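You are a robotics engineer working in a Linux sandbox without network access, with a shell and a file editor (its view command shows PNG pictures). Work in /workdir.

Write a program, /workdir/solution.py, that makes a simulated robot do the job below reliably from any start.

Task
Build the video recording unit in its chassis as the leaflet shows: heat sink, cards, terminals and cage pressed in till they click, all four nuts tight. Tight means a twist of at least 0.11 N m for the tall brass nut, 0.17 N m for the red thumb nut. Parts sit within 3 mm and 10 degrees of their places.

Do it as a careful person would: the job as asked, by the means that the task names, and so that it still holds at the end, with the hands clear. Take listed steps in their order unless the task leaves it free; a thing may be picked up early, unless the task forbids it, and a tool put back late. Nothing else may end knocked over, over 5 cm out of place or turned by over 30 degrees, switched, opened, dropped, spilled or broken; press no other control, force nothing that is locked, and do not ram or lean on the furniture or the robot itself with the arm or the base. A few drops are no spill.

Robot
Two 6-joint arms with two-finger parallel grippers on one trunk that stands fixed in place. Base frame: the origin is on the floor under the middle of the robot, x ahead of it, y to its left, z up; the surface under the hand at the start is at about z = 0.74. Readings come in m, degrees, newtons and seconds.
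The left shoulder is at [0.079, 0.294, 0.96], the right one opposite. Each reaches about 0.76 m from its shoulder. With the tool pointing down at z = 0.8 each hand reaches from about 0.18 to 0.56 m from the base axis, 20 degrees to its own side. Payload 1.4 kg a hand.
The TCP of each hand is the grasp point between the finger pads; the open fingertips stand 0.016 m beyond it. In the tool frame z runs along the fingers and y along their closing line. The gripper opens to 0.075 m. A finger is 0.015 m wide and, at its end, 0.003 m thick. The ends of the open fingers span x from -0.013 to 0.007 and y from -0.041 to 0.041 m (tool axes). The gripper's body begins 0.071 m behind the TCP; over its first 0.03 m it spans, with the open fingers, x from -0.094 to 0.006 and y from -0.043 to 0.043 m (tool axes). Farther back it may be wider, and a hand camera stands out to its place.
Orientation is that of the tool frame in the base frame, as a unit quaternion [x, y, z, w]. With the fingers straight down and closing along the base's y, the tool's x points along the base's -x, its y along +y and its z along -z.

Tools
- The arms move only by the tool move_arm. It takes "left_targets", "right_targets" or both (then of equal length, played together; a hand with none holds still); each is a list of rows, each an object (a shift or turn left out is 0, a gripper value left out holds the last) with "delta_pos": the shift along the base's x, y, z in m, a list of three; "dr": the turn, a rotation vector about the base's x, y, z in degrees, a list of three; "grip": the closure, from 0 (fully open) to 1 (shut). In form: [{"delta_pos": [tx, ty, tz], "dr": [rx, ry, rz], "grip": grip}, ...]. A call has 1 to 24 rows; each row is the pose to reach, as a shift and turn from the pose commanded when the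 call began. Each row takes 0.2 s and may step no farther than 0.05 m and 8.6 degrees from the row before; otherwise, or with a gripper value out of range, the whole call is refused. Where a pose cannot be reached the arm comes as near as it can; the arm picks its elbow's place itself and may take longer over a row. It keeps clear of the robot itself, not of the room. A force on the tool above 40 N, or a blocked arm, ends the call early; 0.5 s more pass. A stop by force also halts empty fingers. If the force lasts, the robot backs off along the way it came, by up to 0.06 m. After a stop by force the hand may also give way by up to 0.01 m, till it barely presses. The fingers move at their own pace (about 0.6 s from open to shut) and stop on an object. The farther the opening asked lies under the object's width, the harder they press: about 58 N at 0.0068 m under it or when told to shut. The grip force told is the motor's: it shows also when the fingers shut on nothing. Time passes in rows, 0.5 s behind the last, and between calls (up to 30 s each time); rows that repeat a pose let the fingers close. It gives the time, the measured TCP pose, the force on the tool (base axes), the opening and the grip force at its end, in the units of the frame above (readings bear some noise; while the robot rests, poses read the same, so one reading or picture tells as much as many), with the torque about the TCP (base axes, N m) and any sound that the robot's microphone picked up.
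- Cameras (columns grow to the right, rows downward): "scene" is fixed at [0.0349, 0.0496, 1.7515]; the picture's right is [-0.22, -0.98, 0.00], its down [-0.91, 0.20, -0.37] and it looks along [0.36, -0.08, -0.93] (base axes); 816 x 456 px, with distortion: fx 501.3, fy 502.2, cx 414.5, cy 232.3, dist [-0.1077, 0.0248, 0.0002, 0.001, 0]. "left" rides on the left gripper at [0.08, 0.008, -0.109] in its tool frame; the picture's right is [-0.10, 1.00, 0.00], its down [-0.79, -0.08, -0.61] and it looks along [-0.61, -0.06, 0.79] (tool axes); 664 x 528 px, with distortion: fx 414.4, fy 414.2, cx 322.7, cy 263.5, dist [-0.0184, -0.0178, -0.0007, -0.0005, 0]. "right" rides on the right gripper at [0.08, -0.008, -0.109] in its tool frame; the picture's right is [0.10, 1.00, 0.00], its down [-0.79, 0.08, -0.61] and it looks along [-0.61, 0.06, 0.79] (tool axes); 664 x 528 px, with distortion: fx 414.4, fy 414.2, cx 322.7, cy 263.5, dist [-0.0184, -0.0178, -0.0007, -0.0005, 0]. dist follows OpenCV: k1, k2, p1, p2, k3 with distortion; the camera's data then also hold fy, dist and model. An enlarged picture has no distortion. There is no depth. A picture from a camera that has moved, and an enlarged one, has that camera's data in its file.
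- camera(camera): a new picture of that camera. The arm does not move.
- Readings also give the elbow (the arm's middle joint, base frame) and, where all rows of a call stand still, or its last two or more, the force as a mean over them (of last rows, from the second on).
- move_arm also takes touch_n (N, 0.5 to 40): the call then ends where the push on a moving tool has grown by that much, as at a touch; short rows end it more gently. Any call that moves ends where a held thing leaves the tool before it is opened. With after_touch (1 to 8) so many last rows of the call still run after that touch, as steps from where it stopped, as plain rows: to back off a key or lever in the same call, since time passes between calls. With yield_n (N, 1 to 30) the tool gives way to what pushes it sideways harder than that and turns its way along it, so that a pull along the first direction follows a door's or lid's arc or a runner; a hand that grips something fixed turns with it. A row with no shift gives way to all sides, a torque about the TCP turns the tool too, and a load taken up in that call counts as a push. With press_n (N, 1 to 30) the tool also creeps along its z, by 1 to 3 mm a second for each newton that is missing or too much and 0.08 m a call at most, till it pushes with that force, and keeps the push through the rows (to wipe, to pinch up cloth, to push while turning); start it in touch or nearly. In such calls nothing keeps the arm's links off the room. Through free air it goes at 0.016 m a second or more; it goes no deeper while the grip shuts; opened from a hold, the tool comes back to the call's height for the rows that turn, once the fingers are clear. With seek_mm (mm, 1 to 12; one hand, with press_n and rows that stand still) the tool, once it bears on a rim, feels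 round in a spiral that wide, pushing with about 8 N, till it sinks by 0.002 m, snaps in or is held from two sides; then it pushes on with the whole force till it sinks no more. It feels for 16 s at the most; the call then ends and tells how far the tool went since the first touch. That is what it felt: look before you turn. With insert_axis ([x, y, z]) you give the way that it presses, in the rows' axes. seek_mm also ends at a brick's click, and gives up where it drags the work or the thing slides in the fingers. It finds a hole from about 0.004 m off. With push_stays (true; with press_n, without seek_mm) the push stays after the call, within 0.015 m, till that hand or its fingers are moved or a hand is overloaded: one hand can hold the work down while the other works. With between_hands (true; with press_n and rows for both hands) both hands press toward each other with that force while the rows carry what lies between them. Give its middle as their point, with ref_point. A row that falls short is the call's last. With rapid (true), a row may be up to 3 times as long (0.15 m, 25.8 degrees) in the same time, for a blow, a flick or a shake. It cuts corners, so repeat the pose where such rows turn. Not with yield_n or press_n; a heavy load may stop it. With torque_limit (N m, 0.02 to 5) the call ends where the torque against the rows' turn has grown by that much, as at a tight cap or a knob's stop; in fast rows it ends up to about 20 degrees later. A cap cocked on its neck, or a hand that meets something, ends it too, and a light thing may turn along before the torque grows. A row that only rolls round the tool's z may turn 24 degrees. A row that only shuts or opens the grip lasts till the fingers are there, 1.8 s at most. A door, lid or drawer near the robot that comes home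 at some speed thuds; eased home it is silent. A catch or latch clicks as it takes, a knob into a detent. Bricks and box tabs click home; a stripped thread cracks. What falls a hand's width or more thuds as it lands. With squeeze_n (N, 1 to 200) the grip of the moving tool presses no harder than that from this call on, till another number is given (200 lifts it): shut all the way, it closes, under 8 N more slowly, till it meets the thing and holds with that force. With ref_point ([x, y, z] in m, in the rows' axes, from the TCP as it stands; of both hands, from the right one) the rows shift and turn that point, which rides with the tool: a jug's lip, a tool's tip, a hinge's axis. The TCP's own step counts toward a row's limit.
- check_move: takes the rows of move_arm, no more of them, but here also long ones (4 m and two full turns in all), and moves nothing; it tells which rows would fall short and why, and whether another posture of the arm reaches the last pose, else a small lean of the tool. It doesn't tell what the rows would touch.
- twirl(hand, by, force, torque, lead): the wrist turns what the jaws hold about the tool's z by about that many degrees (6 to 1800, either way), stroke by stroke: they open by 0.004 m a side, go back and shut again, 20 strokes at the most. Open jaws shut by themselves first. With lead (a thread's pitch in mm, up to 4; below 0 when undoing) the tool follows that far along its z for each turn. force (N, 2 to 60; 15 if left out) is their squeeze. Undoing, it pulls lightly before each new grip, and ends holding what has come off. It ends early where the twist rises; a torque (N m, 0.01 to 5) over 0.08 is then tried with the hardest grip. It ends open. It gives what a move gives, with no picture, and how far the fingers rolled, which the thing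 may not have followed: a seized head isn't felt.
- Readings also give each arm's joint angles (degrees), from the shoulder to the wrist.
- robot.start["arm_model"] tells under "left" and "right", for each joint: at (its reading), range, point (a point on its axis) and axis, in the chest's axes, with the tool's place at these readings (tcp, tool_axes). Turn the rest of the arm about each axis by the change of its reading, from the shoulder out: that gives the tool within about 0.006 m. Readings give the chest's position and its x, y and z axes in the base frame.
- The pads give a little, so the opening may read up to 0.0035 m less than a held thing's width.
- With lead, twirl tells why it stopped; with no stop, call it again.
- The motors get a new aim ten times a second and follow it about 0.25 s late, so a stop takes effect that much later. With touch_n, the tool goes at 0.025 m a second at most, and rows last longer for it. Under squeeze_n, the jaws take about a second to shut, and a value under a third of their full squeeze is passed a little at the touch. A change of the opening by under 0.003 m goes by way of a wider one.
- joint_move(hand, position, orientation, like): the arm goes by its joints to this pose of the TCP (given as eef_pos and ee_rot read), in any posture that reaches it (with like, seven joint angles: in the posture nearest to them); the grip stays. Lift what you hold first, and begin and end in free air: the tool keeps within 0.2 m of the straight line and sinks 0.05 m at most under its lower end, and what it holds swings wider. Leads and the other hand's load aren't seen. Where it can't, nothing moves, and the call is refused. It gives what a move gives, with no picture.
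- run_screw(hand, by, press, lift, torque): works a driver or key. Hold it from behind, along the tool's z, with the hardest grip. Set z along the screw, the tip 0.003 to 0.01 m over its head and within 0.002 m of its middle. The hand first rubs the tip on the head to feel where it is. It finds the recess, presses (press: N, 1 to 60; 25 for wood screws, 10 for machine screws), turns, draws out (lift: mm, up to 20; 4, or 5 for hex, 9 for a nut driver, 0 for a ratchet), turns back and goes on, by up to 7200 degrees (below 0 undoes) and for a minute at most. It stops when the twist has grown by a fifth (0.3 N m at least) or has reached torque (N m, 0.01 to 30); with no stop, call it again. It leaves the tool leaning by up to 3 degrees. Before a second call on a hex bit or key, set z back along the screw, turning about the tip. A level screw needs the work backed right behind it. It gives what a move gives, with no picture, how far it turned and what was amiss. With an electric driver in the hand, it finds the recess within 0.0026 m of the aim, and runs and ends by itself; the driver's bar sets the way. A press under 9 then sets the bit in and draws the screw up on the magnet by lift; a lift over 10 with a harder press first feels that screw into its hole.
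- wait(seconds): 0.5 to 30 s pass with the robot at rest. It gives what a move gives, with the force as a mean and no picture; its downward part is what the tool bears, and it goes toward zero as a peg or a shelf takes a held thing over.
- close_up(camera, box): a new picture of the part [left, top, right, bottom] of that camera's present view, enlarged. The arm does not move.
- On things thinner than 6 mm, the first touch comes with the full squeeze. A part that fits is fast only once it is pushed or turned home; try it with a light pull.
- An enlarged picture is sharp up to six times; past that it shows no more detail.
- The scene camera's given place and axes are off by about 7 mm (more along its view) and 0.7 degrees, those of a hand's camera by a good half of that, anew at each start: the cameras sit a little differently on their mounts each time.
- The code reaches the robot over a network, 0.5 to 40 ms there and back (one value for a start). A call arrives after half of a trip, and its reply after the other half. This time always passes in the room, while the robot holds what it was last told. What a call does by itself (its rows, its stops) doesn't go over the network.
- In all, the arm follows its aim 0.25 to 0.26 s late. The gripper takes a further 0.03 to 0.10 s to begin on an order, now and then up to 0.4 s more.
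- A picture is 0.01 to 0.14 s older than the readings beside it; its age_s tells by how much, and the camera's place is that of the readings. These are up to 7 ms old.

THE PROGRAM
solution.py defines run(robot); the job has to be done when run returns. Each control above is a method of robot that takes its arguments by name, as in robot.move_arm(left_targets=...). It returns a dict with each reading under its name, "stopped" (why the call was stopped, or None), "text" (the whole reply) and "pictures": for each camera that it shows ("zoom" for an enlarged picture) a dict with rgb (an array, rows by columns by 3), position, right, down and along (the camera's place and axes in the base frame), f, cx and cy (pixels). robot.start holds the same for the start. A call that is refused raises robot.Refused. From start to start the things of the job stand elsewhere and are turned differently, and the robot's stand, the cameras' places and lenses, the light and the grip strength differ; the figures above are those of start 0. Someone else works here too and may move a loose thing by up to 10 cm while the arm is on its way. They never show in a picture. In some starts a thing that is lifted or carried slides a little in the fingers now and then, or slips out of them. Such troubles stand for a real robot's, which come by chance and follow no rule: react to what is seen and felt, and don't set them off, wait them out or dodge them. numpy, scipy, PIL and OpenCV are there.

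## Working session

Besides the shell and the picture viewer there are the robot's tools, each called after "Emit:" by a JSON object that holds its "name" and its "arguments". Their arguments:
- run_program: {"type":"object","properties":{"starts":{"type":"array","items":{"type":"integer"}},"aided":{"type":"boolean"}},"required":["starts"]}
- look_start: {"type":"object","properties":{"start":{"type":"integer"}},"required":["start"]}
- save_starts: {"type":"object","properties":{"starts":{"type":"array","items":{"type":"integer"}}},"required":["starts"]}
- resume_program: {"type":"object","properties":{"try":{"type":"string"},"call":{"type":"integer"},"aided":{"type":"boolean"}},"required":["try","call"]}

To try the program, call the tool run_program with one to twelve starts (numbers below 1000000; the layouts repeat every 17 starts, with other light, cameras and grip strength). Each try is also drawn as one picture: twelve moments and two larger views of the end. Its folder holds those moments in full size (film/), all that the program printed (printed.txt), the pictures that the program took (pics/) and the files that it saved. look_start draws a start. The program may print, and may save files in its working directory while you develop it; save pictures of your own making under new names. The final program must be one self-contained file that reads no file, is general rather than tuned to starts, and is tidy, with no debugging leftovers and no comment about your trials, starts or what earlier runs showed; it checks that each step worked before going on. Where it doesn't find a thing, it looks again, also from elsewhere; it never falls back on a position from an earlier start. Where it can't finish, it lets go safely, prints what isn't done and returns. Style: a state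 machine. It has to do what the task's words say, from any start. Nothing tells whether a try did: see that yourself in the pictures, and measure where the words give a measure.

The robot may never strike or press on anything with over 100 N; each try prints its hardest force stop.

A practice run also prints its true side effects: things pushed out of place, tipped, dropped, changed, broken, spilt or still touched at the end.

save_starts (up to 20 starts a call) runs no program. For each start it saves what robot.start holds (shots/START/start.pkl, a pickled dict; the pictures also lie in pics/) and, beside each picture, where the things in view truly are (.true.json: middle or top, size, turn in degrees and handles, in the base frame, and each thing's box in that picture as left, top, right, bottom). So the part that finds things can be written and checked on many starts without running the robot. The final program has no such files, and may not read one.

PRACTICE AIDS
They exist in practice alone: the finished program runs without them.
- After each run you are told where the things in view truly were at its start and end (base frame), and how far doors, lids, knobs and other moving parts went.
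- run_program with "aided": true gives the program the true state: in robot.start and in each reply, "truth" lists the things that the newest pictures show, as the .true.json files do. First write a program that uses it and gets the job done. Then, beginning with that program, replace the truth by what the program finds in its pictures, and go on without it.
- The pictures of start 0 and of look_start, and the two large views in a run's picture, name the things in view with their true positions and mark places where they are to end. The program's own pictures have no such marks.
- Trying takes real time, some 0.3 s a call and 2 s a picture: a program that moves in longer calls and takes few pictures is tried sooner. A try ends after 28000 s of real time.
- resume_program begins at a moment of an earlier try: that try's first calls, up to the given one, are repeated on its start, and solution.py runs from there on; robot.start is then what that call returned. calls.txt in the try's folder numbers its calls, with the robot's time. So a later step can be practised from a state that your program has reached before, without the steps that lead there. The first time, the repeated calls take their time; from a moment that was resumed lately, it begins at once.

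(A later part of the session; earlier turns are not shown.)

```bash
cd /workdir; ls; wc -l src/*; cat dev/cfg.json; cat tmp/h7.py
```

```text
build.py
dev
pics
runs
shots
solution.py
src
start0
tmp
   265 src/a_geometry.py
   164 src/b_models.py
   276 src/c_vision.py
    89 src/d_kinematics.py
   122 src/e_world.py
   289 src/f_arm.py
    83 src/g_motion.py
    79 src/h_sight.py
   227 src/i_search.py
   285 src/j_bench.py
   342 src/k_plan.py
   163 src/l_hands.py
    74 src/m_nuts.py
   460 src/p_job.py
  2918 total
{"keep":0,"hook":"/workdir/tmp/h7.py","full":["3","8","9","15","16","21","22","23","30"],"until":"t>2100"}
# only a few strokes per nut
import os
old=S.Job.turn_nut
def turn_nut(self):
    s=old(self);now=self.now
    if now.strokes<2: return s
    now.thing.T=pose(self.seat.place+3.5*Z);now.stroke=None
    part_fingers(self.bench,self.arm,now.thing);withdraw(self.bench,self.arm)
    now.thing.seated=True;self.todo.pop(0)
    return State.NEXT_STEP
if os.getcwd().split('start')[-1] not in CFG.get('full',[]): S.Job.turn_nut=turn_nut
```

```bash
cd /workdir; cat src/f_arm.py src/m_nuts.py
```

```text
# --------------------------------------------------------------------------------------------------------- arm

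STIFFNESS = np.radians([80.0, 80, 80, 10, 10, 10]) * 1000
FRICTION = np.array([0.15, 0.46, 0.27, 0.22, 0.18, 0.22])
SCATTER = np.array([0.12, 0.2, 0.4, 0.35, 0.17, 0.17])
ROW_SHIFT, ROW_TURN, ROWS = 47.0, 8.2, 24

# What is learnt of an arm: joint offsets, how three joints bend, the kit's shift and turn, the tool's shift and turn.
USUAL_BEND = (0.6, 0.0, 0.85)
ERROR_SPREAD = np.array([1, 1.5, 1.5, 3, 3, 4, 0.5, 0.4, 0.5, 15, 15, 8, 0.6, 0.6, 1, 0.7, 0.7, 0.7, 0.3, 0.3, 0.3])
KIT_NEAR = np.array([535.0, 0.0, 750.0])
UNEXPLAINED = np.diag(np.r_[0.7, 0.7, 0.7, 0.18, 0.18, 0.18] ** 2)


def difference(A, B):
    """The shift of the origin and the turn that lead from pose B to pose A."""
    return np.r_[A[:3, 3] - B[:3, 3], spin_of(A[:3, :3] @ B[:3, :3].T)]


def displaced(T, step):
    """The pose that differs from T by that much."""
    return pose(T[:3, 3] + step[:3], spin(step[3:]) @ T[:3, :3])


class Trouble(Exception):
    """A step did not go as planned."""


class Calibration:
    """Where the tool truly is in the world for given joint readings, learnt from sightings of the kit."""

    def __init__(self, side, kit):
        self.side, self.sightings = side, []
        self.guess = np.r_[np.zeros(6), USUAL_BEND, kit[:3, 3] - KIT_NEAR, spin_of(kit), np.zeros(6)]
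        self.errors, self.spread = self.guess, np.diag(ERROR_SPREAD ** 2)

    @staticmethod
    def frames(errors):
        return pose(KIT_NEAR + errors[9:12], spin(errors[12:15])), pose(errors[15:18], spin(errors[18:21]))

    @staticmethod
    def bend(q, errors):
        lever = np.sin(np.radians(np.cumsum(q[..., 1:4], -1)))
        extra = np.zeros(np.shape(q)) + errors[:6]
        extra[..., 1:4] += errors[6:9] * (lever - (0.5, 0.9, 0.3))
        return extra

    def tool(self, q, errors=None):
        errors = self.errors if errors is None else errors
        kit, tip = self.frames(errors)
        return inv(kit) @ chain(self.side, q + self.bend(q, errors))[0] @ tip

    def readings(self, T):
        """The joint readings at which the tool is at these world poses."""
        kit, tip = self.frames(self.errors)
        true = joints(self.side, kit @ T @ inv(tip))
        q = true - self.bend(true - self.errors[:6], self.errors)
        q[..., 2] = np.where(true[..., 2] < JOINT_LOW[2] - 4, np.minimum(true[..., 2], q[..., 2]), q[..., 2])
        return q

    def rates(self, q):
        here = self.tool(q)
        return np.array([difference(self.tool(q, self.errors + d), here) for d in 0.1 * np.eye(len(self.errors))]).T / 0.1

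    def doubt(self, q):
        """The covariance of the tool's pose."""
        J = self.rates(q)
        return J @ self.spread @ J.T + UNEXPLAINED

    def learn(self, q, T, info):
        """Takes in a sighting of the tool at T. One that disagrees with all the others counts for little."""
        noise = 4 * np.linalg.inv(info + trust(100, 30)) + UNEXPLAINED
        self.sightings = self.sightings[:12] + self.sightings[12:][-45:] + [[q, T, noise, None]]
        for _ in range(4 if len(self.sightings) < 6 else 1):
            for sighting in self.sightings:
                if len(self.sightings) < 6 or sighting[3] is None:
                    sighting[3] = self.rates(sighting[0])
            misses = np.array([difference(T, self.tool(q)) for q, T, _, _ in self.sightings])
            noises, J = (np.array([sighting[k] for sighting in self.sightings]) for k in (2, 3))
            for again in range(4):
                JW = J.transpose(0, 2, 1) @ np.linalg.inv(noises)
                self.spread = np.linalg.inv(np.diag(ERROR_SPREAD ** -2) + (JW @ J).sum(0))
                step = self.spread @ ((self.guess - self.errors) / ERROR_SPREAD ** 2 + np.einsum("kij,kj->i", JW, misses))
                rest = (misses - J @ step)[..., None]
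                odd = (rest * np.linalg.solve(noises - J @ self.spread @ J.transpose(0, 2, 1), rest)).sum((1, 2))
                if len(odd) < 4 or odd.max() < 35:
                    break
                noises[odd.argmax()] *= 30
            self.errors = self.errors + step


class Arm:
    """One arm. aim is the pose last commanded and read the pose last read, both in the base frame.
    The aim is reckoned so that the tool comes to it with its load; sag is what the load takes."""

    def __init__(self, robot, side, kit):
        self.robot, self.side = robot, side
        self.calibration = Calibration(side, kit)
        self.local = HERE
        self.note(robot.start)
        self.aim = self.read
        self.told_mount = inv(self.read) @ View(robot.start["pictures"][side]).told
        self.mount = self.told_mount
        self.opening, self.load, self.anchor = WIDEST, None, None
        self.heard, self.whites, self.wary = "", [], 0.0
        self.sag, self.slipped = np.zeros(6), False

    def call(self, control, **arguments):
        reply = getattr(self.robot, control)(**arguments)
        self.heard += str(reply.get("heard") or "")
        return reply

    def note(self, reply):
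        def value(name):
            return np.asarray(reply[f"{self.side}_{name}"], float)

        self.read = pose(1000 * value("eef_pos"), Rotation.from_quat(value("ee_rot")).as_matrix())
        self.q, self.width = joints(self.side, self.read), 1000 * float(value("width"))
        self.force, self.moment, self.squeeze = value("force"), value("moment"), float(value("gripper_force"))

    def steady(self):
        """Reads the pose anew till two readings agree."""
        for _ in range(3):
            before = self.read
            self.note(self.call("wait", seconds=0.5))
            if gap(before, self.read)[0] < 1.5:
                break
            debug("UNSTEADY", self.side, (self.q - joints(self.side, before)).round(1), difference(self.read, before).round(1))  #d

    @property
    def T(self):
        """The tool's pose in the world."""
        return self.local @ self.calibration.tool(self.q)

    @property
    def kit(self):
        """The world's pose in the base frame."""
        return Calibration.frames(self.calibration.errors)[0]

    @property
    def known(self):
        return len(self.calibration.sightings) >= 3 and len(self.whites) > 0

    @property
    def white(self):
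        """The shades in which the hand's camera shows the mat."""
        return np.median(self.whites, 0)

    def readings(self, T):
        return self.calibration.readings(inv(self.local) @ T)

    def reach(self, poses):
        """The leeway that the joints and the trunk leave at these world poses; negative where the arm cannot go."""
        q = self.readings(poses)
        spare = leeway(q)
        some = spare > 0
        if some.any():
            spare[some] = np.minimum(spare[some], 2 * (trunk_room(self.side, q[some]) - self.wary) - 2.5)
        return spare

    def shell(self):
        """The hand with what it holds."""
        hand = hand_shell(self.side, self.width)
        if self.load is None:
            return hand
        return np.vstack([hand, shell_of(apply(self.load.T, self.load.model.skin), 0)])

    def cover(self):
        """What hides things from the hand's camera."""
        T = self.T
        return [(hand_cover(round(self.width * 2) / 2), T)] + ([(self.load.model, T @ self.load.T)] if self.load else [])

    def send(self, aims, openings=None, **options):
        """Plays the aims as rows, each with its opening of the fingers. Tells whether they all ran."""
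        openings = np.clip(np.broadcast_to(self.opening if openings is None else openings, len(aims)), 0, WIDEST)
        self.opening, lag = float(openings[-1]), difference(self.read, self.aim)
        for k in range(0, len(aims), ROWS):
            steps = [difference(T, self.aim) for T in aims[k:k + ROWS]]
            rows = [{"delta_pos": (s[:3] / 1000).tolist(), "dr": s[3:].tolist(), "grip": float(1 - opening / WIDEST)}
                    for s, opening in zip(steps, openings[k:])]
            reply = self.call("move_arm", **{self.side + "_targets": rows}, **options)
            self.note(reply)
            self.wary = min(self.wary + 3 * ("robot's body" in reply["text"]), 9)
            trace(self, aims[k:k + ROWS])  #d
            self.aim, self.slipped = aims[k:k + ROWS][-1], "left the tool" in reply["text"]
            if reply["stopped"] or "out of reach" in reply["text"]:
                self.steady()
                self.aim, self.sag = self.read, np.zeros(6)
                return False
        if np.linalg.norm((difference(self.read, self.aim) - lag)[:3]) > 5:
            self.steady()
        return True

    def follow(self, legs):
        """Moves the aim straight in joint space through the postures of each leg, easing in and out of the legs."""
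        aims, start = [], joints(self.side, self.aim)
        for leg in legs:
            corners = np.vstack([start, leg])
            fine = np.vstack([corners[:1]] + [np.linspace(a, b, 7)[1:] for a, b in zip(corners, corners[1:])])
            poses = [chain(self.side, q)[0] for q in fine]
            run = np.cumsum([0] + [max(d / ROW_SHIFT, a / ROW_TURN, 1e-6) for d, a in map(gap, poses, poses[1:])])
            size = run[-1] * 1.03
            count = int(np.ceil(size + min(size, 2) / 2))
            speeds = np.minimum(np.minimum(np.arange(count), np.arange(count)[::-1]) / 2 + 0.5, 1)
            marks = run[-1] * np.cumsum(speeds) / speeds.sum()
            aims += [chain(self.side, q)[0] for q in np.array([np.interp(marks, run, column) for column in fine.T]).T]
            start = corners[-1]
        return self.send(aims + aims[-1:])

    def posture(self, T, force=(0, 0, 0), point=(0, 0, 0)):
        """The joint aims that hold the tool at T while a point of it pushes with a force (N)."""
        q = bent(self.readings(T), STRAIGHTEST)
        J = jacobian(self.side, q, apply(chain(self.side, q)[0], point))
        return q + np.degrees(J[:3]).T @ force / STIFFNESS

    def rows(self, postures, lead=1.0):
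        """The aims that lead through joint aims, each joint led by that share of its friction."""
        postures, aims = np.array(postures), [self.aim]
        earlier = np.vstack([np.tile(self.q, (4, 1)), postures])[:len(postures)]
        for q in postures + lead * FRICTION * np.tanh((postures - earlier) / SCATTER):
            last, goal = aims[-1], chain(self.side, q)[0]
            count = int(max(np.divide(gap(last, goal), (ROW_SHIFT, ROW_TURN)))) + 1
            aims += [blend(last, goal, (k + 1) / count) for k in range(count)]
        return aims[1:]

    def steer(self, postures, lead=1.0, rest=1):
        """Plays joint aims and then rests for some rows. Tells whether they all ran."""
        aims = self.rows(postures, lead)
        return self.send(aims + aims[-1:] * rest)

    def glide(self, goals, step=6.0, point=(0, 0, 0), force=(0, 0, 0)):
        """Moves a point of the tool straight from pose to pose, by about step mm a row."""
        postures = []
        for start, goal in zip([self.T, *goals], goals):
            count = int(max(np.divide(gap(start, goal, point), (step, step)))) + 1
            postures += [self.posture(blend(start, goal, (k + 1) / count, point), force, point) for k in range(count)]
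        if not self.steer(postures):
            raise Trouble("the arm was stopped")

    def miss(self, T, point=(0, 0, 0)):
        return apply(T, point) - apply(self.T, point)

    def learn_aim(self, T):
        """In free air, what the tool misses of a pose beyond its scatter is owed to the load or to a stop."""
        q = bent(self.readings(T), STRAIGHTEST)
        share = 0.95 - 0.85 * np.exp(-np.sum(((q - self.q) / SCATTER) ** 2) / 40)
        miss = share * difference(self.read, chain(self.side, q)[0])
        self.aim, self.sag = displaced(self.aim, miss), self.sag + miss * (self.load is not None)

    def unload(self):
        self.aim, self.sag, self.load = displaced(self.aim, -self.sag), np.zeros(6), None

    def settle(self, T, within=(1.5, 1.5, 2.5), tries=3, point=(0, 0, 0)):
        """Glides to a pose in free air, again till it is there."""
        for _ in range(tries):
            self.glide([T], 8.0, point)
            self.learn_aim(T)
            debug(f"   settle {self.miss(T, point).round(1)} {gap(T, self.T)[1]:.1f}")  #d
            if (np.abs(self.miss(T, point)) < within).all() and gap(T, self.T)[1] < 1.0:
                break

    def open(self, opening):
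        self.send([self.aim], opening, squeeze_n=200)

    def close(self, force):
        self.send([self.aim], 0, squeeze_n=force)

    def frame_round(self, points, least=110):
        """The corners of the part of the camera's view that shows some world points."""
        q = apply(inv(self.T @ self.mount), points)
        pixels = HAND_CENTRE + HAND_FOCUS * q[:, :2] / np.maximum(q[:, 2:], 1)
        half = HAND_SIZE / 2 * np.clip((np.ptp(pixels, axis=0) / HAND_SIZE).max(), least / HAND_SIZE[0], 1)
        middle = np.clip((pixels.min(0) + pixels.max(0)) / 2, half, HAND_SIZE - half)
        return np.r_[middle - half, middle + half].round().astype(int).tolist()

    def picture(self, points=None):
        """A picture of the hand's camera at rest, enlarged to these world points if any are given."""
        for _ in range(3):
            if points is None:
                view = View(self.call("camera", camera=self.side)["pictures"][self.side])
            else:
                view = View(self.call("close_up", camera=self.side, box=self.frame_round(points))["pictures"]["zoom"])
            if gap(view.told, self.read @ self.told_mount)[0] < 1.3:
                break
            debug("MOVED", self.side, difference(view.told, self.read @ self.told_mount).round(1))  #d
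            self.steady()
        view.T = self.T @ self.mount
        return view

# ----------------------------------------------------------------------------------------------- turning the nuts

STROKE_STEP, LONGEST_STROKE, NUT_GAP, NUT_SQUEEZE = 3.75, 105.0, 3.0, 44.0
TIGHT = {"brass nut": 0.11, "red nut": 0.17}
THREAD, FREE_TURN = 4.5, 1800


class Stroke:
    """The tool poses of a clockwise turn about a nut's axis, and the arm that makes it."""

    def __init__(self, arm, tools, width, nut):
        self.arm, self.tools, self.width, self.nut = arm, tools, width, nut
        self.degrees = STROKE_STEP * (len(tools) - 1)

    def postures(self, order, force=(0, 0, 0)):
        tools = self.tools[::order]
        steps = sorted({1, *range(1, len(tools), 2), len(tools) - 1})
        return [self.arm.posture(tools[k], force, apply(inv(tools[k]), self.nut)) for k in steps]

    def regrip(self):
        """Opens the fingers, turns back round the nut and shuts them."""
        arm = self.arm
        if arm.slipped:
            stopped_at = arm.T
            arm.open(self.width + 2 * NUT_GAP)
            arm.learn_aim(stopped_at)
            debug("   after slip", difference(arm.T, stopped_at).round(1))  #d
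        aims = [arm.aim] + arm.rows(self.postures(-1))
        if not arm.send(aims + aims[-1:] * 2, [self.width + 2 * NUT_GAP] * (len(aims) + 1) + [0], squeeze_n=NUT_SQUEEZE):
            raise Trouble("the arm was stopped at the nut")

    def turn(self, stages=1):
        """Turns the nut in so many stages, or till the fingers slip. Gives the twist (N m) that it bears after each."""
        arm, postures, twists = self.arm, np.array(self.postures(1, -1.5 * Z)), []
        if not shut_on(arm, self.width):
            raise Trouble("the fingers did not close on the nut")
        for stage in np.array_split(postures, min(stages, len(postures))):
            if not arm.steer(stage) and not arm.slipped:
                raise Trouble("the arm was stopped at the nut")
            twists.append(arm.moment[2] + np.cross(arm.T[:3, 3] - self.nut, arm.force)[2] / 1000)
            if arm.slipped:
                break
        return np.array(twists)


def longest_run(free):
    """The indices of the longest unbroken run of true values round a circle."""
    ends = np.flatnonzero(np.diff(np.r_[0, free, free, 0])).reshape(-1, 2)
    return np.arange(*max(ends, key=np.ptp, default=(0, 0)))[:len(free)] % len(free)


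def best_stroke(arms, relief, kind, place, prices):
    """The longest and safest turn that one of the arms can make at a nut."""
    grips, most = grips_of(kind), int(LONGEST_STROKE / STROKE_STEP) + 1
    nuts = np.array([pose(place, spin(-a * Z)) for a in np.arange(0, 360, STROKE_STEP)])
    useful = (grips.poses[:, 2, 2] < -0.5) & (grips.poses[:, 1, 1] > 0) & (grips.group % 2 == 0)
    useful &= grips.cost < grips.least(grips.cost)[grips.group] + 0.35
    best, stroke = 0, None
    for (side, arm), number in itertools.product(arms.items(), np.flatnonzero(useful)):
        tools, width = nuts @ grips.poses[number], grips.width[number]
        spare = arm.reach(tools) - LEEWAY
        for rough in (True, False):
            if (spare > 0).sum() * STROKE_STEP + 30 < best:
                spare[:] = 0
            room = relief.room(tools[spare > 0], hand_shell(side, width + 2 * NUT_GAP, rough))
            spare[spare > 0] = np.minimum(spare[spare > 0], 3 * (room - 0.7))
        for least, bonus in ((0, 0), (2, 12), (5, 24), (10, 30)):
            run = longest_run(spare > least)
            run = run[max(len(run) - most, 0) // 2:][:most]
            worth = STROKE_STEP * (len(run) - 1) + bonus - 10 * (grips.cost[number] + prices[side])
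            if len(run) > 3 and worth > best:
                best, stroke = worth, Stroke(arm, tools[run], width, np.array(place))
    return stroke
```

```bash
cd /workdir; cat src/k_plan.py
```

```text
# ---------------------------------------------------------------------------------------------- choosing grasps

# Where each part may be gripped: closing axis, the box between the two faces, and what such a grip costs extra.
HANDLES = {
    "board": [(1, (-12, 6), (-30, -18), (2, 14.7), 0), (0, (-12, 6), (-30, -18), (2, 14.7), 0.5),
              (1, (-12, 12), (37.8, 46.2), (2, 8.6), 7), (0, (-42.2, -33.8), (-16, 16), (2, 8.7), 7)],
    "brass nut": [(1, (-0.5, 0.5), (-8, 8), (13.5, 21.5), 0)],
    "red nut": [(1, (-0.5, 0.5), (-12, 12), (5.5, 13.5), 0)],
    "coin cell": [(1, (-7.5, 7.5), (-1.6, 1.6), (2, 19), 0)],
    "heat sink": [(1, (-16, 16), (-16, 16), (0, 18.3), 0), (0, (-16, 16), (-16, 16), (0, 18.3), 0.7)],
    "power card": [(1, (-8, 8), (-5, 5), (10.8, 28.8), 0), (0, (-21, 21), (-1, 1), (0, 32), 0.5)],
    "memory card": [(1, (-1, 1), (-27, 27), (0, 28), 0.5), (0, (-2.2, 2.2), (-12, 12), (10, 25), 0)],
    "terminal": [(1, (-5, 5), (-12, 12), (6, 18), 0), (0, (-5, 5), (-12, 12), (6, 18), 0)],
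    "fan": [(1, (-5, 5), (-20, 20), (0, 40), 0), (0, (-5, 5), (-20, 20), (0, 40), 0.5)],
    "filter": [(1, (-1.5, 1.5), (-20, 20), (0, 56), 0.5), (0, (-1.5, 1.5), (-15, 15), (42, 56), 0)],
    "cage": [(1, (-22, 22), (-1.9, 1.9), (20, 40), 0), (1, (-20, 20), (-27, 27), (5, 22), 2)],
    "disk": [(1, (-25, 25), (-7.5, 7.5), (40, 70), 0)],
    "lid": [(0, (-14, 14), (-24, 24), (66, 83), 0)]}
# More handles, for parts that lie awkwardly.
SPARE_HANDLES = {
    "brass nut": [(2, (-4, 4), (-4, 4), (0, 22), 2)], "red nut": [(2, (-4, 4), (-4, 4), (0, 14), 2)],
    "coin cell": [(0, (-10, 10), (-1.6, 1.6), (9.5, 10.5), 2)], "heat sink": [(2, (-16, 16), (-16, 16), (0, 18.3), 1)],
    "power card": [(2, (-12, 12), (-1, 1), (0, 32), 1)], "memory card": [(2, (-1, 1), (-14, 14), (0, 28), 1)],
    "terminal": [(2, (-3, 3), (-11, 11), (0, 18), 1)], "filter": [(2, (-1.5, 1.5), (-14, 14), (0, 56), 1)],
    "disk": [(2, (-25, 25), (-7.5, 7.5), (0, 70), 2), (1, (20, 50), (-7.5, 7.5), (40, 70), 2)]}
# The axes that may point up when a part is laid down on the way, and the holders that keep it upright.
RESTS = {"board": [Z], "brass nut": [Z, X, -Z], "red nut": [Z, X, -Z], "coin cell": [Y], "heat sink": [Z, X, Y],
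         "power card": [Y], "memory card": [X], "terminal": [Z, X, Y], "fan": [Z, X], "filter": [X], "cage": [Z, Y],
         "disk": [X], "lid": [Z]}
STANDS = {"power card": ["power card"], "memory card": ["memory card"], "coin cell": ["coin cell"], "filter": ["filter"],
          "disk": ["disk a", "disk b"]}
LEAST_ROOM, REGRASP = 0.2, 6.0


class Grips:
    """Tool poses in a part's frame, with their widths and costs. Those of a group have the same orientation.
    Bold grips are more, and they make do with narrower margins."""

    def __init__(self, kind, bold, poses, width, cost, group):
        self.poses, self.width, self.cost, self.group = map(np.array, (poses, width, cost, group))
        self.first = np.flatnonzero(np.diff(self.group, prepend=-1))
        self.bold, self.release_gap = bold, 0.2 if bold else 0.8
        self.pick_gap = 6.0 if kind == "lid" else 1.5 if bold else 3.0

    def least(self, values):
        return np.minimum.reduceat(values, self.first)

    def shell(self, side, width, rough):
        return hand_shell(side, width, rough) * np.float32([1, 1, 1, 0.35 if self.bold else 1])


@functools.lru_cache(2)
def grips_of(kind, bold=False):
    """All ways to lay the finger pads on a handle; a wide patch of contact near the part's middle is cheap."""
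    rows, depths = [], (12, 14) if kind == "lid" else (3, 4.5) * bold + (6, 8, 10, 12.5, 15, 18, 22, 27)
    for axis, *ranges, extra in HANDLES[kind] + SPARE_HANDLES.get(kind, []) * bold:
        closing, start = np.eye(3)[axis], -Z if axis < 2 else X
        face = np.array(list(itertools.product(*([np.mean(r)] if k == axis else np.linspace(*r, int(np.ptp(r)) + 1)
                                                 for k, r in enumerate(ranges)))))
        middle = face.mean(0)
        for sign, turn in itertools.product((1, -1), range(0, 360, 3 if axis < 2 else 9)):
            z = spin(turn * closing) @ start
            if z[2] > -0.4 and kind in ALWAYS_UPRIGHT or turn and kind == "coin cell" and axis == 1:
                continue
            R = np.array([np.cross(sign * closing, z), sign * closing, z]).T
            local = (face - middle) @ R
            places = np.array([(x, 0, local[:, 2].min() + depth - 16) for depth in depths for x in (-6, -3, 0, 3, 6, 10, 14)])
            x, z = (local[:, k] - places[:, k, None] for k in (0, 2))
            on = (x < FINGER_FRONT - 1.5) & (z < 14.5 + bold) & (z > -12) & (x > FINGER[0][1] + 2 - bold + 0.87 * (z - 16))
            count = np.maximum(on.sum(1), 1)
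            centre = on @ face / count[:, None]
            spread = np.sqrt(np.maximum(on @ (face ** 2).sum(1) / count - (centre ** 2).sum(1), 1e-6))
            off, rim = np.linalg.norm(np.cross(centre - middle, start), axis=1), np.abs((on * x).sum(1) / count + 2)
            cost = (2.6 / spread) ** 2 + (off / 7) ** 2 + (rim / 9) ** 2 + 0.9 * np.maximum(6 - (on * (16 - z)).max(1), 0) * bold
            group = rows[-1][3] + 1 if rows else 0
            rows += [(pose(middle + R @ p, R), np.ptp(ranges[axis]), extra + c, group) for p, c in zip(places, cost) if c < 4.5 + 4 * bold]
    return Grips(kind, bold, *zip(*rows))


def twins(kind, T):
    """The poses in which a part looks just as at T. The side that is up counts as its top."""
    middle = MODELS[kind].middle
    if kind not in ROUND:
        poses = np.array([T @ pose(middle - S @ middle, S) for S in SYMMETRIES.get(kind, HALF_TURN[:1])])
        return poses[poses[:, 2, 2] > poses[:, 2, 2].max() - 0.4]
    poses = np.array([T @ turned(HERE, a * ROUND[kind], middle) for a in range(360)])
    if kind == "coin cell":
        return poses[::3]
    if abs(T[2, 2]) > 0.94:
        return poses[::10]
    level = np.abs(poses[:180, 2, 1]).argmin()
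    return poses[(level + np.add.outer((0, 180), (0, -12, 12, -24, 24, -36, 36)).ravel()) % 360]


def like(kind, T, other):
    """The pose nearest to another one in which a part looks just as at T."""
    if kind not in ROUND:
        return min(twins(kind, T), key=lambda twin: gap(twin, other)[1])
    middle, axis, now = MODELS[kind].middle, T[:3, :3] @ ROUND[kind], other[:3, :3] @ ROUND[kind]
    R = spin(swing(now, axis if axis @ now > 0 or kind != "coin cell" else -axis)) @ other[:3, :3]
    return pose(apply(T, middle) - R @ middle, R)


def slack(poses, point, tilts, lifts=(0,)):
    """The poses, also tilted about a point and raised, and what each of these departures costs."""
    turns = [0 * X] + [sign * a * axis for a in tilts for axis in (X, Y) for sign in (1, -1)]
    ways = list(itertools.product(poses, turns, lifts))
    return (np.array([shifted(turned(T, turn, point), lift * Z) for T, turn, lift in ways]),
            np.array([0.7 * np.linalg.norm(turn) + 0.6 * lift for _, turn, lift in ways]))


def behind_trunk(arm, tools):
    """Whether the trunk stands between the hand's camera and the fingertips."""
    tools = arm.kit @ tools
    eye, tip = (tools @ arm.mount)[..., :3, 3] + 20 * Z, tools[..., :3, 3]
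    return (eye[..., 0] < TRUNK_EDGE[0]) & (np.cross(tip - eye, at(TRUNK_EDGE[0], 0, TRUNK_EDGE[1] + 5) - eye)[..., 1] < 0)


def posture_cost(arm, tools):
    """Joints near their limits, a leaning hand and a camera that looks along the table or at the trunk all cost."""
    spare = arm.reach(tools)
    lean, sight = (np.degrees(np.arccos(np.clip(-tools[..., 2, :3] @ axis, -1, 1))) for axis in (Z, arm.mount[:3, 2]))
    cost = (np.maximum(12 - spare, 0) / 5.5) ** 2 + (lean / 60) ** 2 + (np.maximum(sight - 55, 0) / 16) ** 2
    return np.where((spare > LEEWAY) & (lean < 70), cost + 4 * behind_trunk(arm, tools), np.inf)


def room_cost(room):
    return np.where(room > LEAST_ROOM, (np.maximum(3 - room, 0) / 1.4) ** 2, np.inf)


class Site:
    """What it costs an arm to hold a part at any of some poses, and lift above them, with each grip.
    The costs start as lower bounds."""

    def __init__(self, arm, relief, grips, poses, gap_, wanted=True, extra=0.0, lift=0.0):
        self.arm, self.relief, self.grips, self.poses, self.gap = arm, relief, grips, poses, gap_
        self.base = np.full((len(poses), len(grips.cost)), np.inf)
        for row, T, more in zip(self.base, poses, np.broadcast_to(extra, len(poses))):
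            tools = T @ grips.poses[grips.first]
            slope = np.degrees(np.arcsin(np.abs(tools[:, 2, 1]).clip(0, 1)))
            rough = np.where((slope < 32) & (leeway(arm.readings(tools)) > -6) & (tools[:, 2, 2] < -0.3), (slope / 16) ** 2, np.inf)
            some = np.flatnonzero(np.isfinite(rough[grips.group]) & wanted)
            row[some] = posture_cost(arm, T @ grips.poses[some]) + rough[grips.group[some]] + more
            if lift:
                row[some] += np.clip(1 - arm.reach(shifted(T, lift * Z) @ grips.poses[some]), 0, 12)
        self.cost, self.sure = self.base.copy(), ~np.isfinite(self.base)
        self.measure(*np.nonzero(~self.sure), True)

    def measure(self, k, i, rough=False):
        for width in np.unique(self.grips.width[i]):
            some = (self.grips.width[i] == width) & ~self.sure[k, i]
            a, b = k[some], i[some]
            room = self.relief.room(self.poses[a] @ self.grips.poses[b], self.grips.shell(self.arm.side, width + 2 * self.gap, rough))
            self.cost[a, b] = self.base[a, b] + room_cost(room)
            self.sure[a, b] = not rough


class InHand:
    """Stands for the site where a part was taken: only the grip nearest to the one that holds it is open."""

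    def __init__(self, arm, grips):
        self.grips, self.poses = grips, [HERE]
        self.cost = np.full((1, len(grips.cost)), np.inf)
        self.sure = np.ones(self.cost.shape, bool)
        if arm.load:
            tools = np.array([inv(T) @ arm.T for T in twins(arm.load.kind, arm.T @ arm.load.T)])[:, None, :3]
            apart = (((tools - grips.poses[:, :3]) * (30, 30, 30, 1)) ** 2).sum((2, 3))
            self.cost[0, apart.min(0).argmin()] = 0

    def measure(self, k, i):
        pass


def cheapest(sites, extra=0.0, bound=np.inf):
    """The cheapest grip that serves at all the sites: its cost, its number and the part's pose at each site."""
    for batch in range(20, 400, 10):
        total = sites[0].grips.cost + extra + sum(site.cost.min(0) for site in sites)
        best = np.argsort(total)[:batch]
        best = best[total[best] < bound]
        choices = [site.cost[:, best].argmin(0) for site in sites]
        sure = np.all([site.sure[k, best] for site, k in zip(sites, choices)], 0)
        if not len(best):
            break
        n = sure.argmax()
        if sure[n] and total[best[n]] < total[best[0]] + 0.3:
            return total[best[n]], best[n], [site.poses[k[n]] for site, k in zip(sites, choices)]
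        for site, k in zip(sites, choices):
            site.measure(k, best)
    return np.inf, None, None


def on_ground(model, R):
    """The pose with that orientation in which the part touches z = 0 with its middle over the origin."""
    return pose(-(R @ model.middle) * (1, 1, 0) - (model.corners @ R[2]).min() * Z, R)


def free_places(relief, corners, hollow, rng):
    """Frames on level ground, spread over the table, in which the outline of some corners meets nothing."""
    level = np.min([ground(FIELD + 9 * d) for d in (X, -X, Y, -Y)], 0)
    blocked = (relief.height(FIELD, 5) > level + 0.5) | (FIELD[..., 0] < TABLE_FRONT + 15) | (FIELD[..., 0] > MAT[0][1] + 20)
    reach = int(np.linalg.norm(corners[:, :2], axis=1).max() / FIELD_CELL) + 1
    places = []
    for R in (spin(a * Z) for a in range(0, 360, 15)):
        foot = np.zeros((2 * reach + 1,) * 2, np.float32)
        outline = cv2.convexHull(np.round((corners @ R.T)[:, 1::-1] / FIELD_CELL + reach).astype(np.int32))
        cv2.drawContours(foot, [outline], 0, 1, 1 if hollow else -1)
        free = cv2.filter2D(np.pad(np.float32(blocked), 1, constant_values=1), -1, foot, borderType=cv2.BORDER_REPLICATE)[1:-1, 1:-1] < 0.5
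        margin = np.minimum(cv2.distanceTransform(np.uint8(free), cv2.DIST_L2, 3), 4)[free]
        spots = FIELD[free][np.argsort(rng.random(len(margin)) - margin)]
        spots = spots[np.unique(np.floor(spots[:, 0] / 25) * 100 + np.floor(spots[:, 1] / 25), return_index=True)[1]]
        places += [pose(spot + ground(spot) * Z, R) for spot in spots]
    return rng.permutation(np.reshape(places, (-1, 4, 4)))


class Rest:
    """One way of putting a part down, and the places (frames on the ground) where there is room for it."""

    def __init__(self, kind, relief, rng, up=None, holder=None):
        model, R = MODELS[kind], np.eye(3) if holder else spin(swing(up, Z))
        self.model, self.holder, self.T = model, holder, on_ground(model, R)
        angles = np.array([(0, 0, 0)] + [a * axis for axis in (X, Y) for a in (-6, -3, 3, 6)], float)
        angles = angles[:1] if model.radius > 45 else angles * (0.7 if holder else 1)
        self.leans = np.array([on_ground(model, spin(a) @ R) for a in angles])
        self.leans[:, :2, 3] *= not holder
        self.lean_costs = (np.linalg.norm(angles, axis=1) / (3 if holder else 5)) ** 2
        if holder:
            self.places = np.array([pose((*HOLDERS[holder][0], 0), R) for R in HALF_TURN])
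            if (relief.height(self.places[:1, :3, 3]) > 1).any():
                self.places = self.places[:0]
            return
        self.places = free_places(relief, apply(self.T, model.corners), kind == "lid", rng)[:450]

    def ground_costs(self, grips):
        """For each grip: what the ground and the part itself make it cost to take the part up, and to put it down."""
        costs = []
        for T in self.leans:
            tools, cost = T @ grips.poses, np.full(len(grips.cost), np.inf)
            for width in np.unique(grips.width):
                some = (grips.width == width) & (np.abs(tools[:, 2, 1]) < 0.02) & (tools[:, 2, 2] < -0.3)
                shell = grips.shell("left", width, True)
                cost[some] = room_cost((tools[some, 2, :3] @ shell[:, :3].T - shell[:, 3]).min(1) + tools[some, 2, 3])
            costs.append(cost)
        up, relief = np.full(len(grips.cost), np.inf), Relief([(self.model, self.T)], alone=True)
        for width, rough in itertools.product(np.unique(grips.width), (True, False)):
            some = (grips.width == width) & np.isfinite(costs[0] if rough else up)
            up[some] = room_cost(relief.room(self.T @ grips.poses[some], grips.shell("left", width + 2 * grips.pick_gap, rough)))
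        return up, np.min(costs + self.lean_costs[:, None], 0)

    def place_costs(self, arm, relief, grips, useful):
        """Rough costs for each place and each useful group of grips."""
        costs = np.full((len(self.places), len(grips.first)), np.inf)
        tools = self.places[:, None] @ self.T @ grips.poses[grips.first[useful]]
        some = posture_cost(arm, tools)
        free = np.isfinite(some)
        tools = tools[free]
        tools[:, 2, 3] += 6
        some[free] += np.where(relief.room(tools, hand_shell(arm.side, 30, True)[::5]) > 0, 0, np.inf)
        costs[:, useful] = some
        return costs


class Move:
    """An arm takes a part at start, with the tool at pick, and holds it with the tool at grip (both in the part's
    frame). It carries the part to end: its seat, a holder or the ground. Let go there, the part comes to rest."""

    def __init__(self, side, grips, number, thing, start, end, onto, rest):
        self.side, self.grip, self.width = side, grips.poses[number], grips.width[number]
        self.start, self.end, self.onto, self.rest = like(thing.kind, thing.T, start), end, onto, rest
        self.pick = inv(self.start) @ start @ self.grip


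def rests_of(kind, before, relief, rng):
    """The ways to put a part down. The holder that it stood in before is none of them."""
    rests = [Rest(kind, relief, rng, up=up) for up in RESTS[kind]]
    rests += [Rest(kind, before, rng, holder=name) for name in STANDS.get(kind, ())]
    return [rest for rest in rests if len(rest.places)]


def plan(bench, arms, thing, seat, prices, rng):
    """The next move that brings a part toward its seat. prices: extra costs for each arm, a regrasp and a direct move."""
    least, move = plan_with(grips_of(thing.kind), bench, arms, thing, seat, prices, rng)
    if least > 20:
        cost, other = plan_with(grips_of(thing.kind, True), bench, arms, thing, seat, prices, rng)
        if cost + 7 < least:
            return cost + 7, other
    return least, move


def plan_with(grips, bench, arms, thing, goal, prices, rng):
    relief, loose = bench.relief(thing), grips.bold and thing.kind[-3:] != "nut"
    starts, askew = slack(twins(thing.kind, thing.T), thing.middle, (4, 8, 12)[:3 if thing.kind == "lid" else loose] * grips.bold)
    goals, awry = slack(twins(thing.kind, pose(goal.place)), goal.place, (3,) * loose,
                        (0, min(goal.depth - 2.5, 6))[:1 + (loose and not goal.fastening)])
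    pick = {side: Site(arm, bench.relief(), grips, starts, grips.pick_gap, extra=prices[side] + askew)
            if thing in bench.things else InHand(arm, grips) for side, arm in arms.items()}
    seat = {side: Site(arm, relief, grips, goals, grips.release_gap, extra=awry, lift=goal.headroom) for side, arm in arms.items()}
    least, move = np.inf, None
    for side in arms:
        cost, number, poses = cheapest([pick[side], seat[side]], prices["direct"], least)
        if cost < least:
            least, move = cost, Move(side, grips, number, thing, *poses, "seat", pose(goal.place))
    debug(f"  direct {least:.1f}; pick", [round(cheapest([s])[0], 1) for s in pick.values()], "seat", [round(cheapest([s])[0], 1) for s in seat.values()])  #d
    step = prices["regrasp"]
    if least < step + 3:
        return least, move
    rests = rests_of(thing.kind, bench.relief(), relief, rng)
    grounds = [rest.ground_costs(grips) for rest in rests]
    tables = [{side: rest.place_costs(arm, relief, grips, np.isfinite(grips.least(down))) for side, arm in arms.items()}
              for rest, (_, down) in zip(rests, grounds)]

    def over_places(table, costs):
        return np.min([(table[side] + grips.least(grips.cost + costs[side])).min(1) for side in arms], 0)

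    onward = {side: np.full(len(grips.cost), np.inf) for side in arms}
    for again in range(3):
        ahead = [over_places(table, {side: up + np.minimum(seat[side].cost.min(0), onward[side]) for side in arms})
                 for table, (up, _) in zip(tables, grounds)]
        for side in arms if again < 2 and rests else ():
            onward[side] = step + prices["delay"] + np.min([down + (table[side] + value[:, None]).min(0)[grips.group]
                                              for table, value, (_, down) in zip(tables, ahead, grounds)], 0)
    offers = sorted((total, n, j) for n, (table, value, (_, down)) in enumerate(zip(tables, ahead, grounds))
                    for j, total in enumerate(step + value + over_places(table, {s: down + pick[s].cost.min(0) for s in arms})))
    good = 0
    for total, n, j in offers[:70]:
        if total > least - 0.5 or good >= 12:
            break
        rest, (up, down) = rests[n], grounds[n]
        place, first, then = rest.places[j], (np.inf, None), np.inf
        for side, arm in arms.items():
            site = Site(arm, relief, grips, place @ rest.leans, grips.pick_gap, np.isfinite(down + pick[side].cost.min(0)), rest.lean_costs)
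            cost, number, poses = cheapest([pick[side], site], bound=min(first[0], least - step))
            if cost < first[0]:
                first = cost, Move(side, grips, number, thing, *poses, rest.holder or "ground", place @ rest.T)
        for side, arm in arms.items() if first[1] else ():
            site = Site(arm, relief, grips, (place @ rest.T)[None], grips.pick_gap, np.isfinite(up), 0.5 * (side != first[1].side))
            then = min(then, cheapest([site, seat[side]], up, then)[0])
            then = min(then, cheapest([site], up + onward[side], then)[0])
        good += np.isfinite(then)
        if first[0] + step + then < least:
            least, move = first[0] + step + then, first[1]
    return least, move
```

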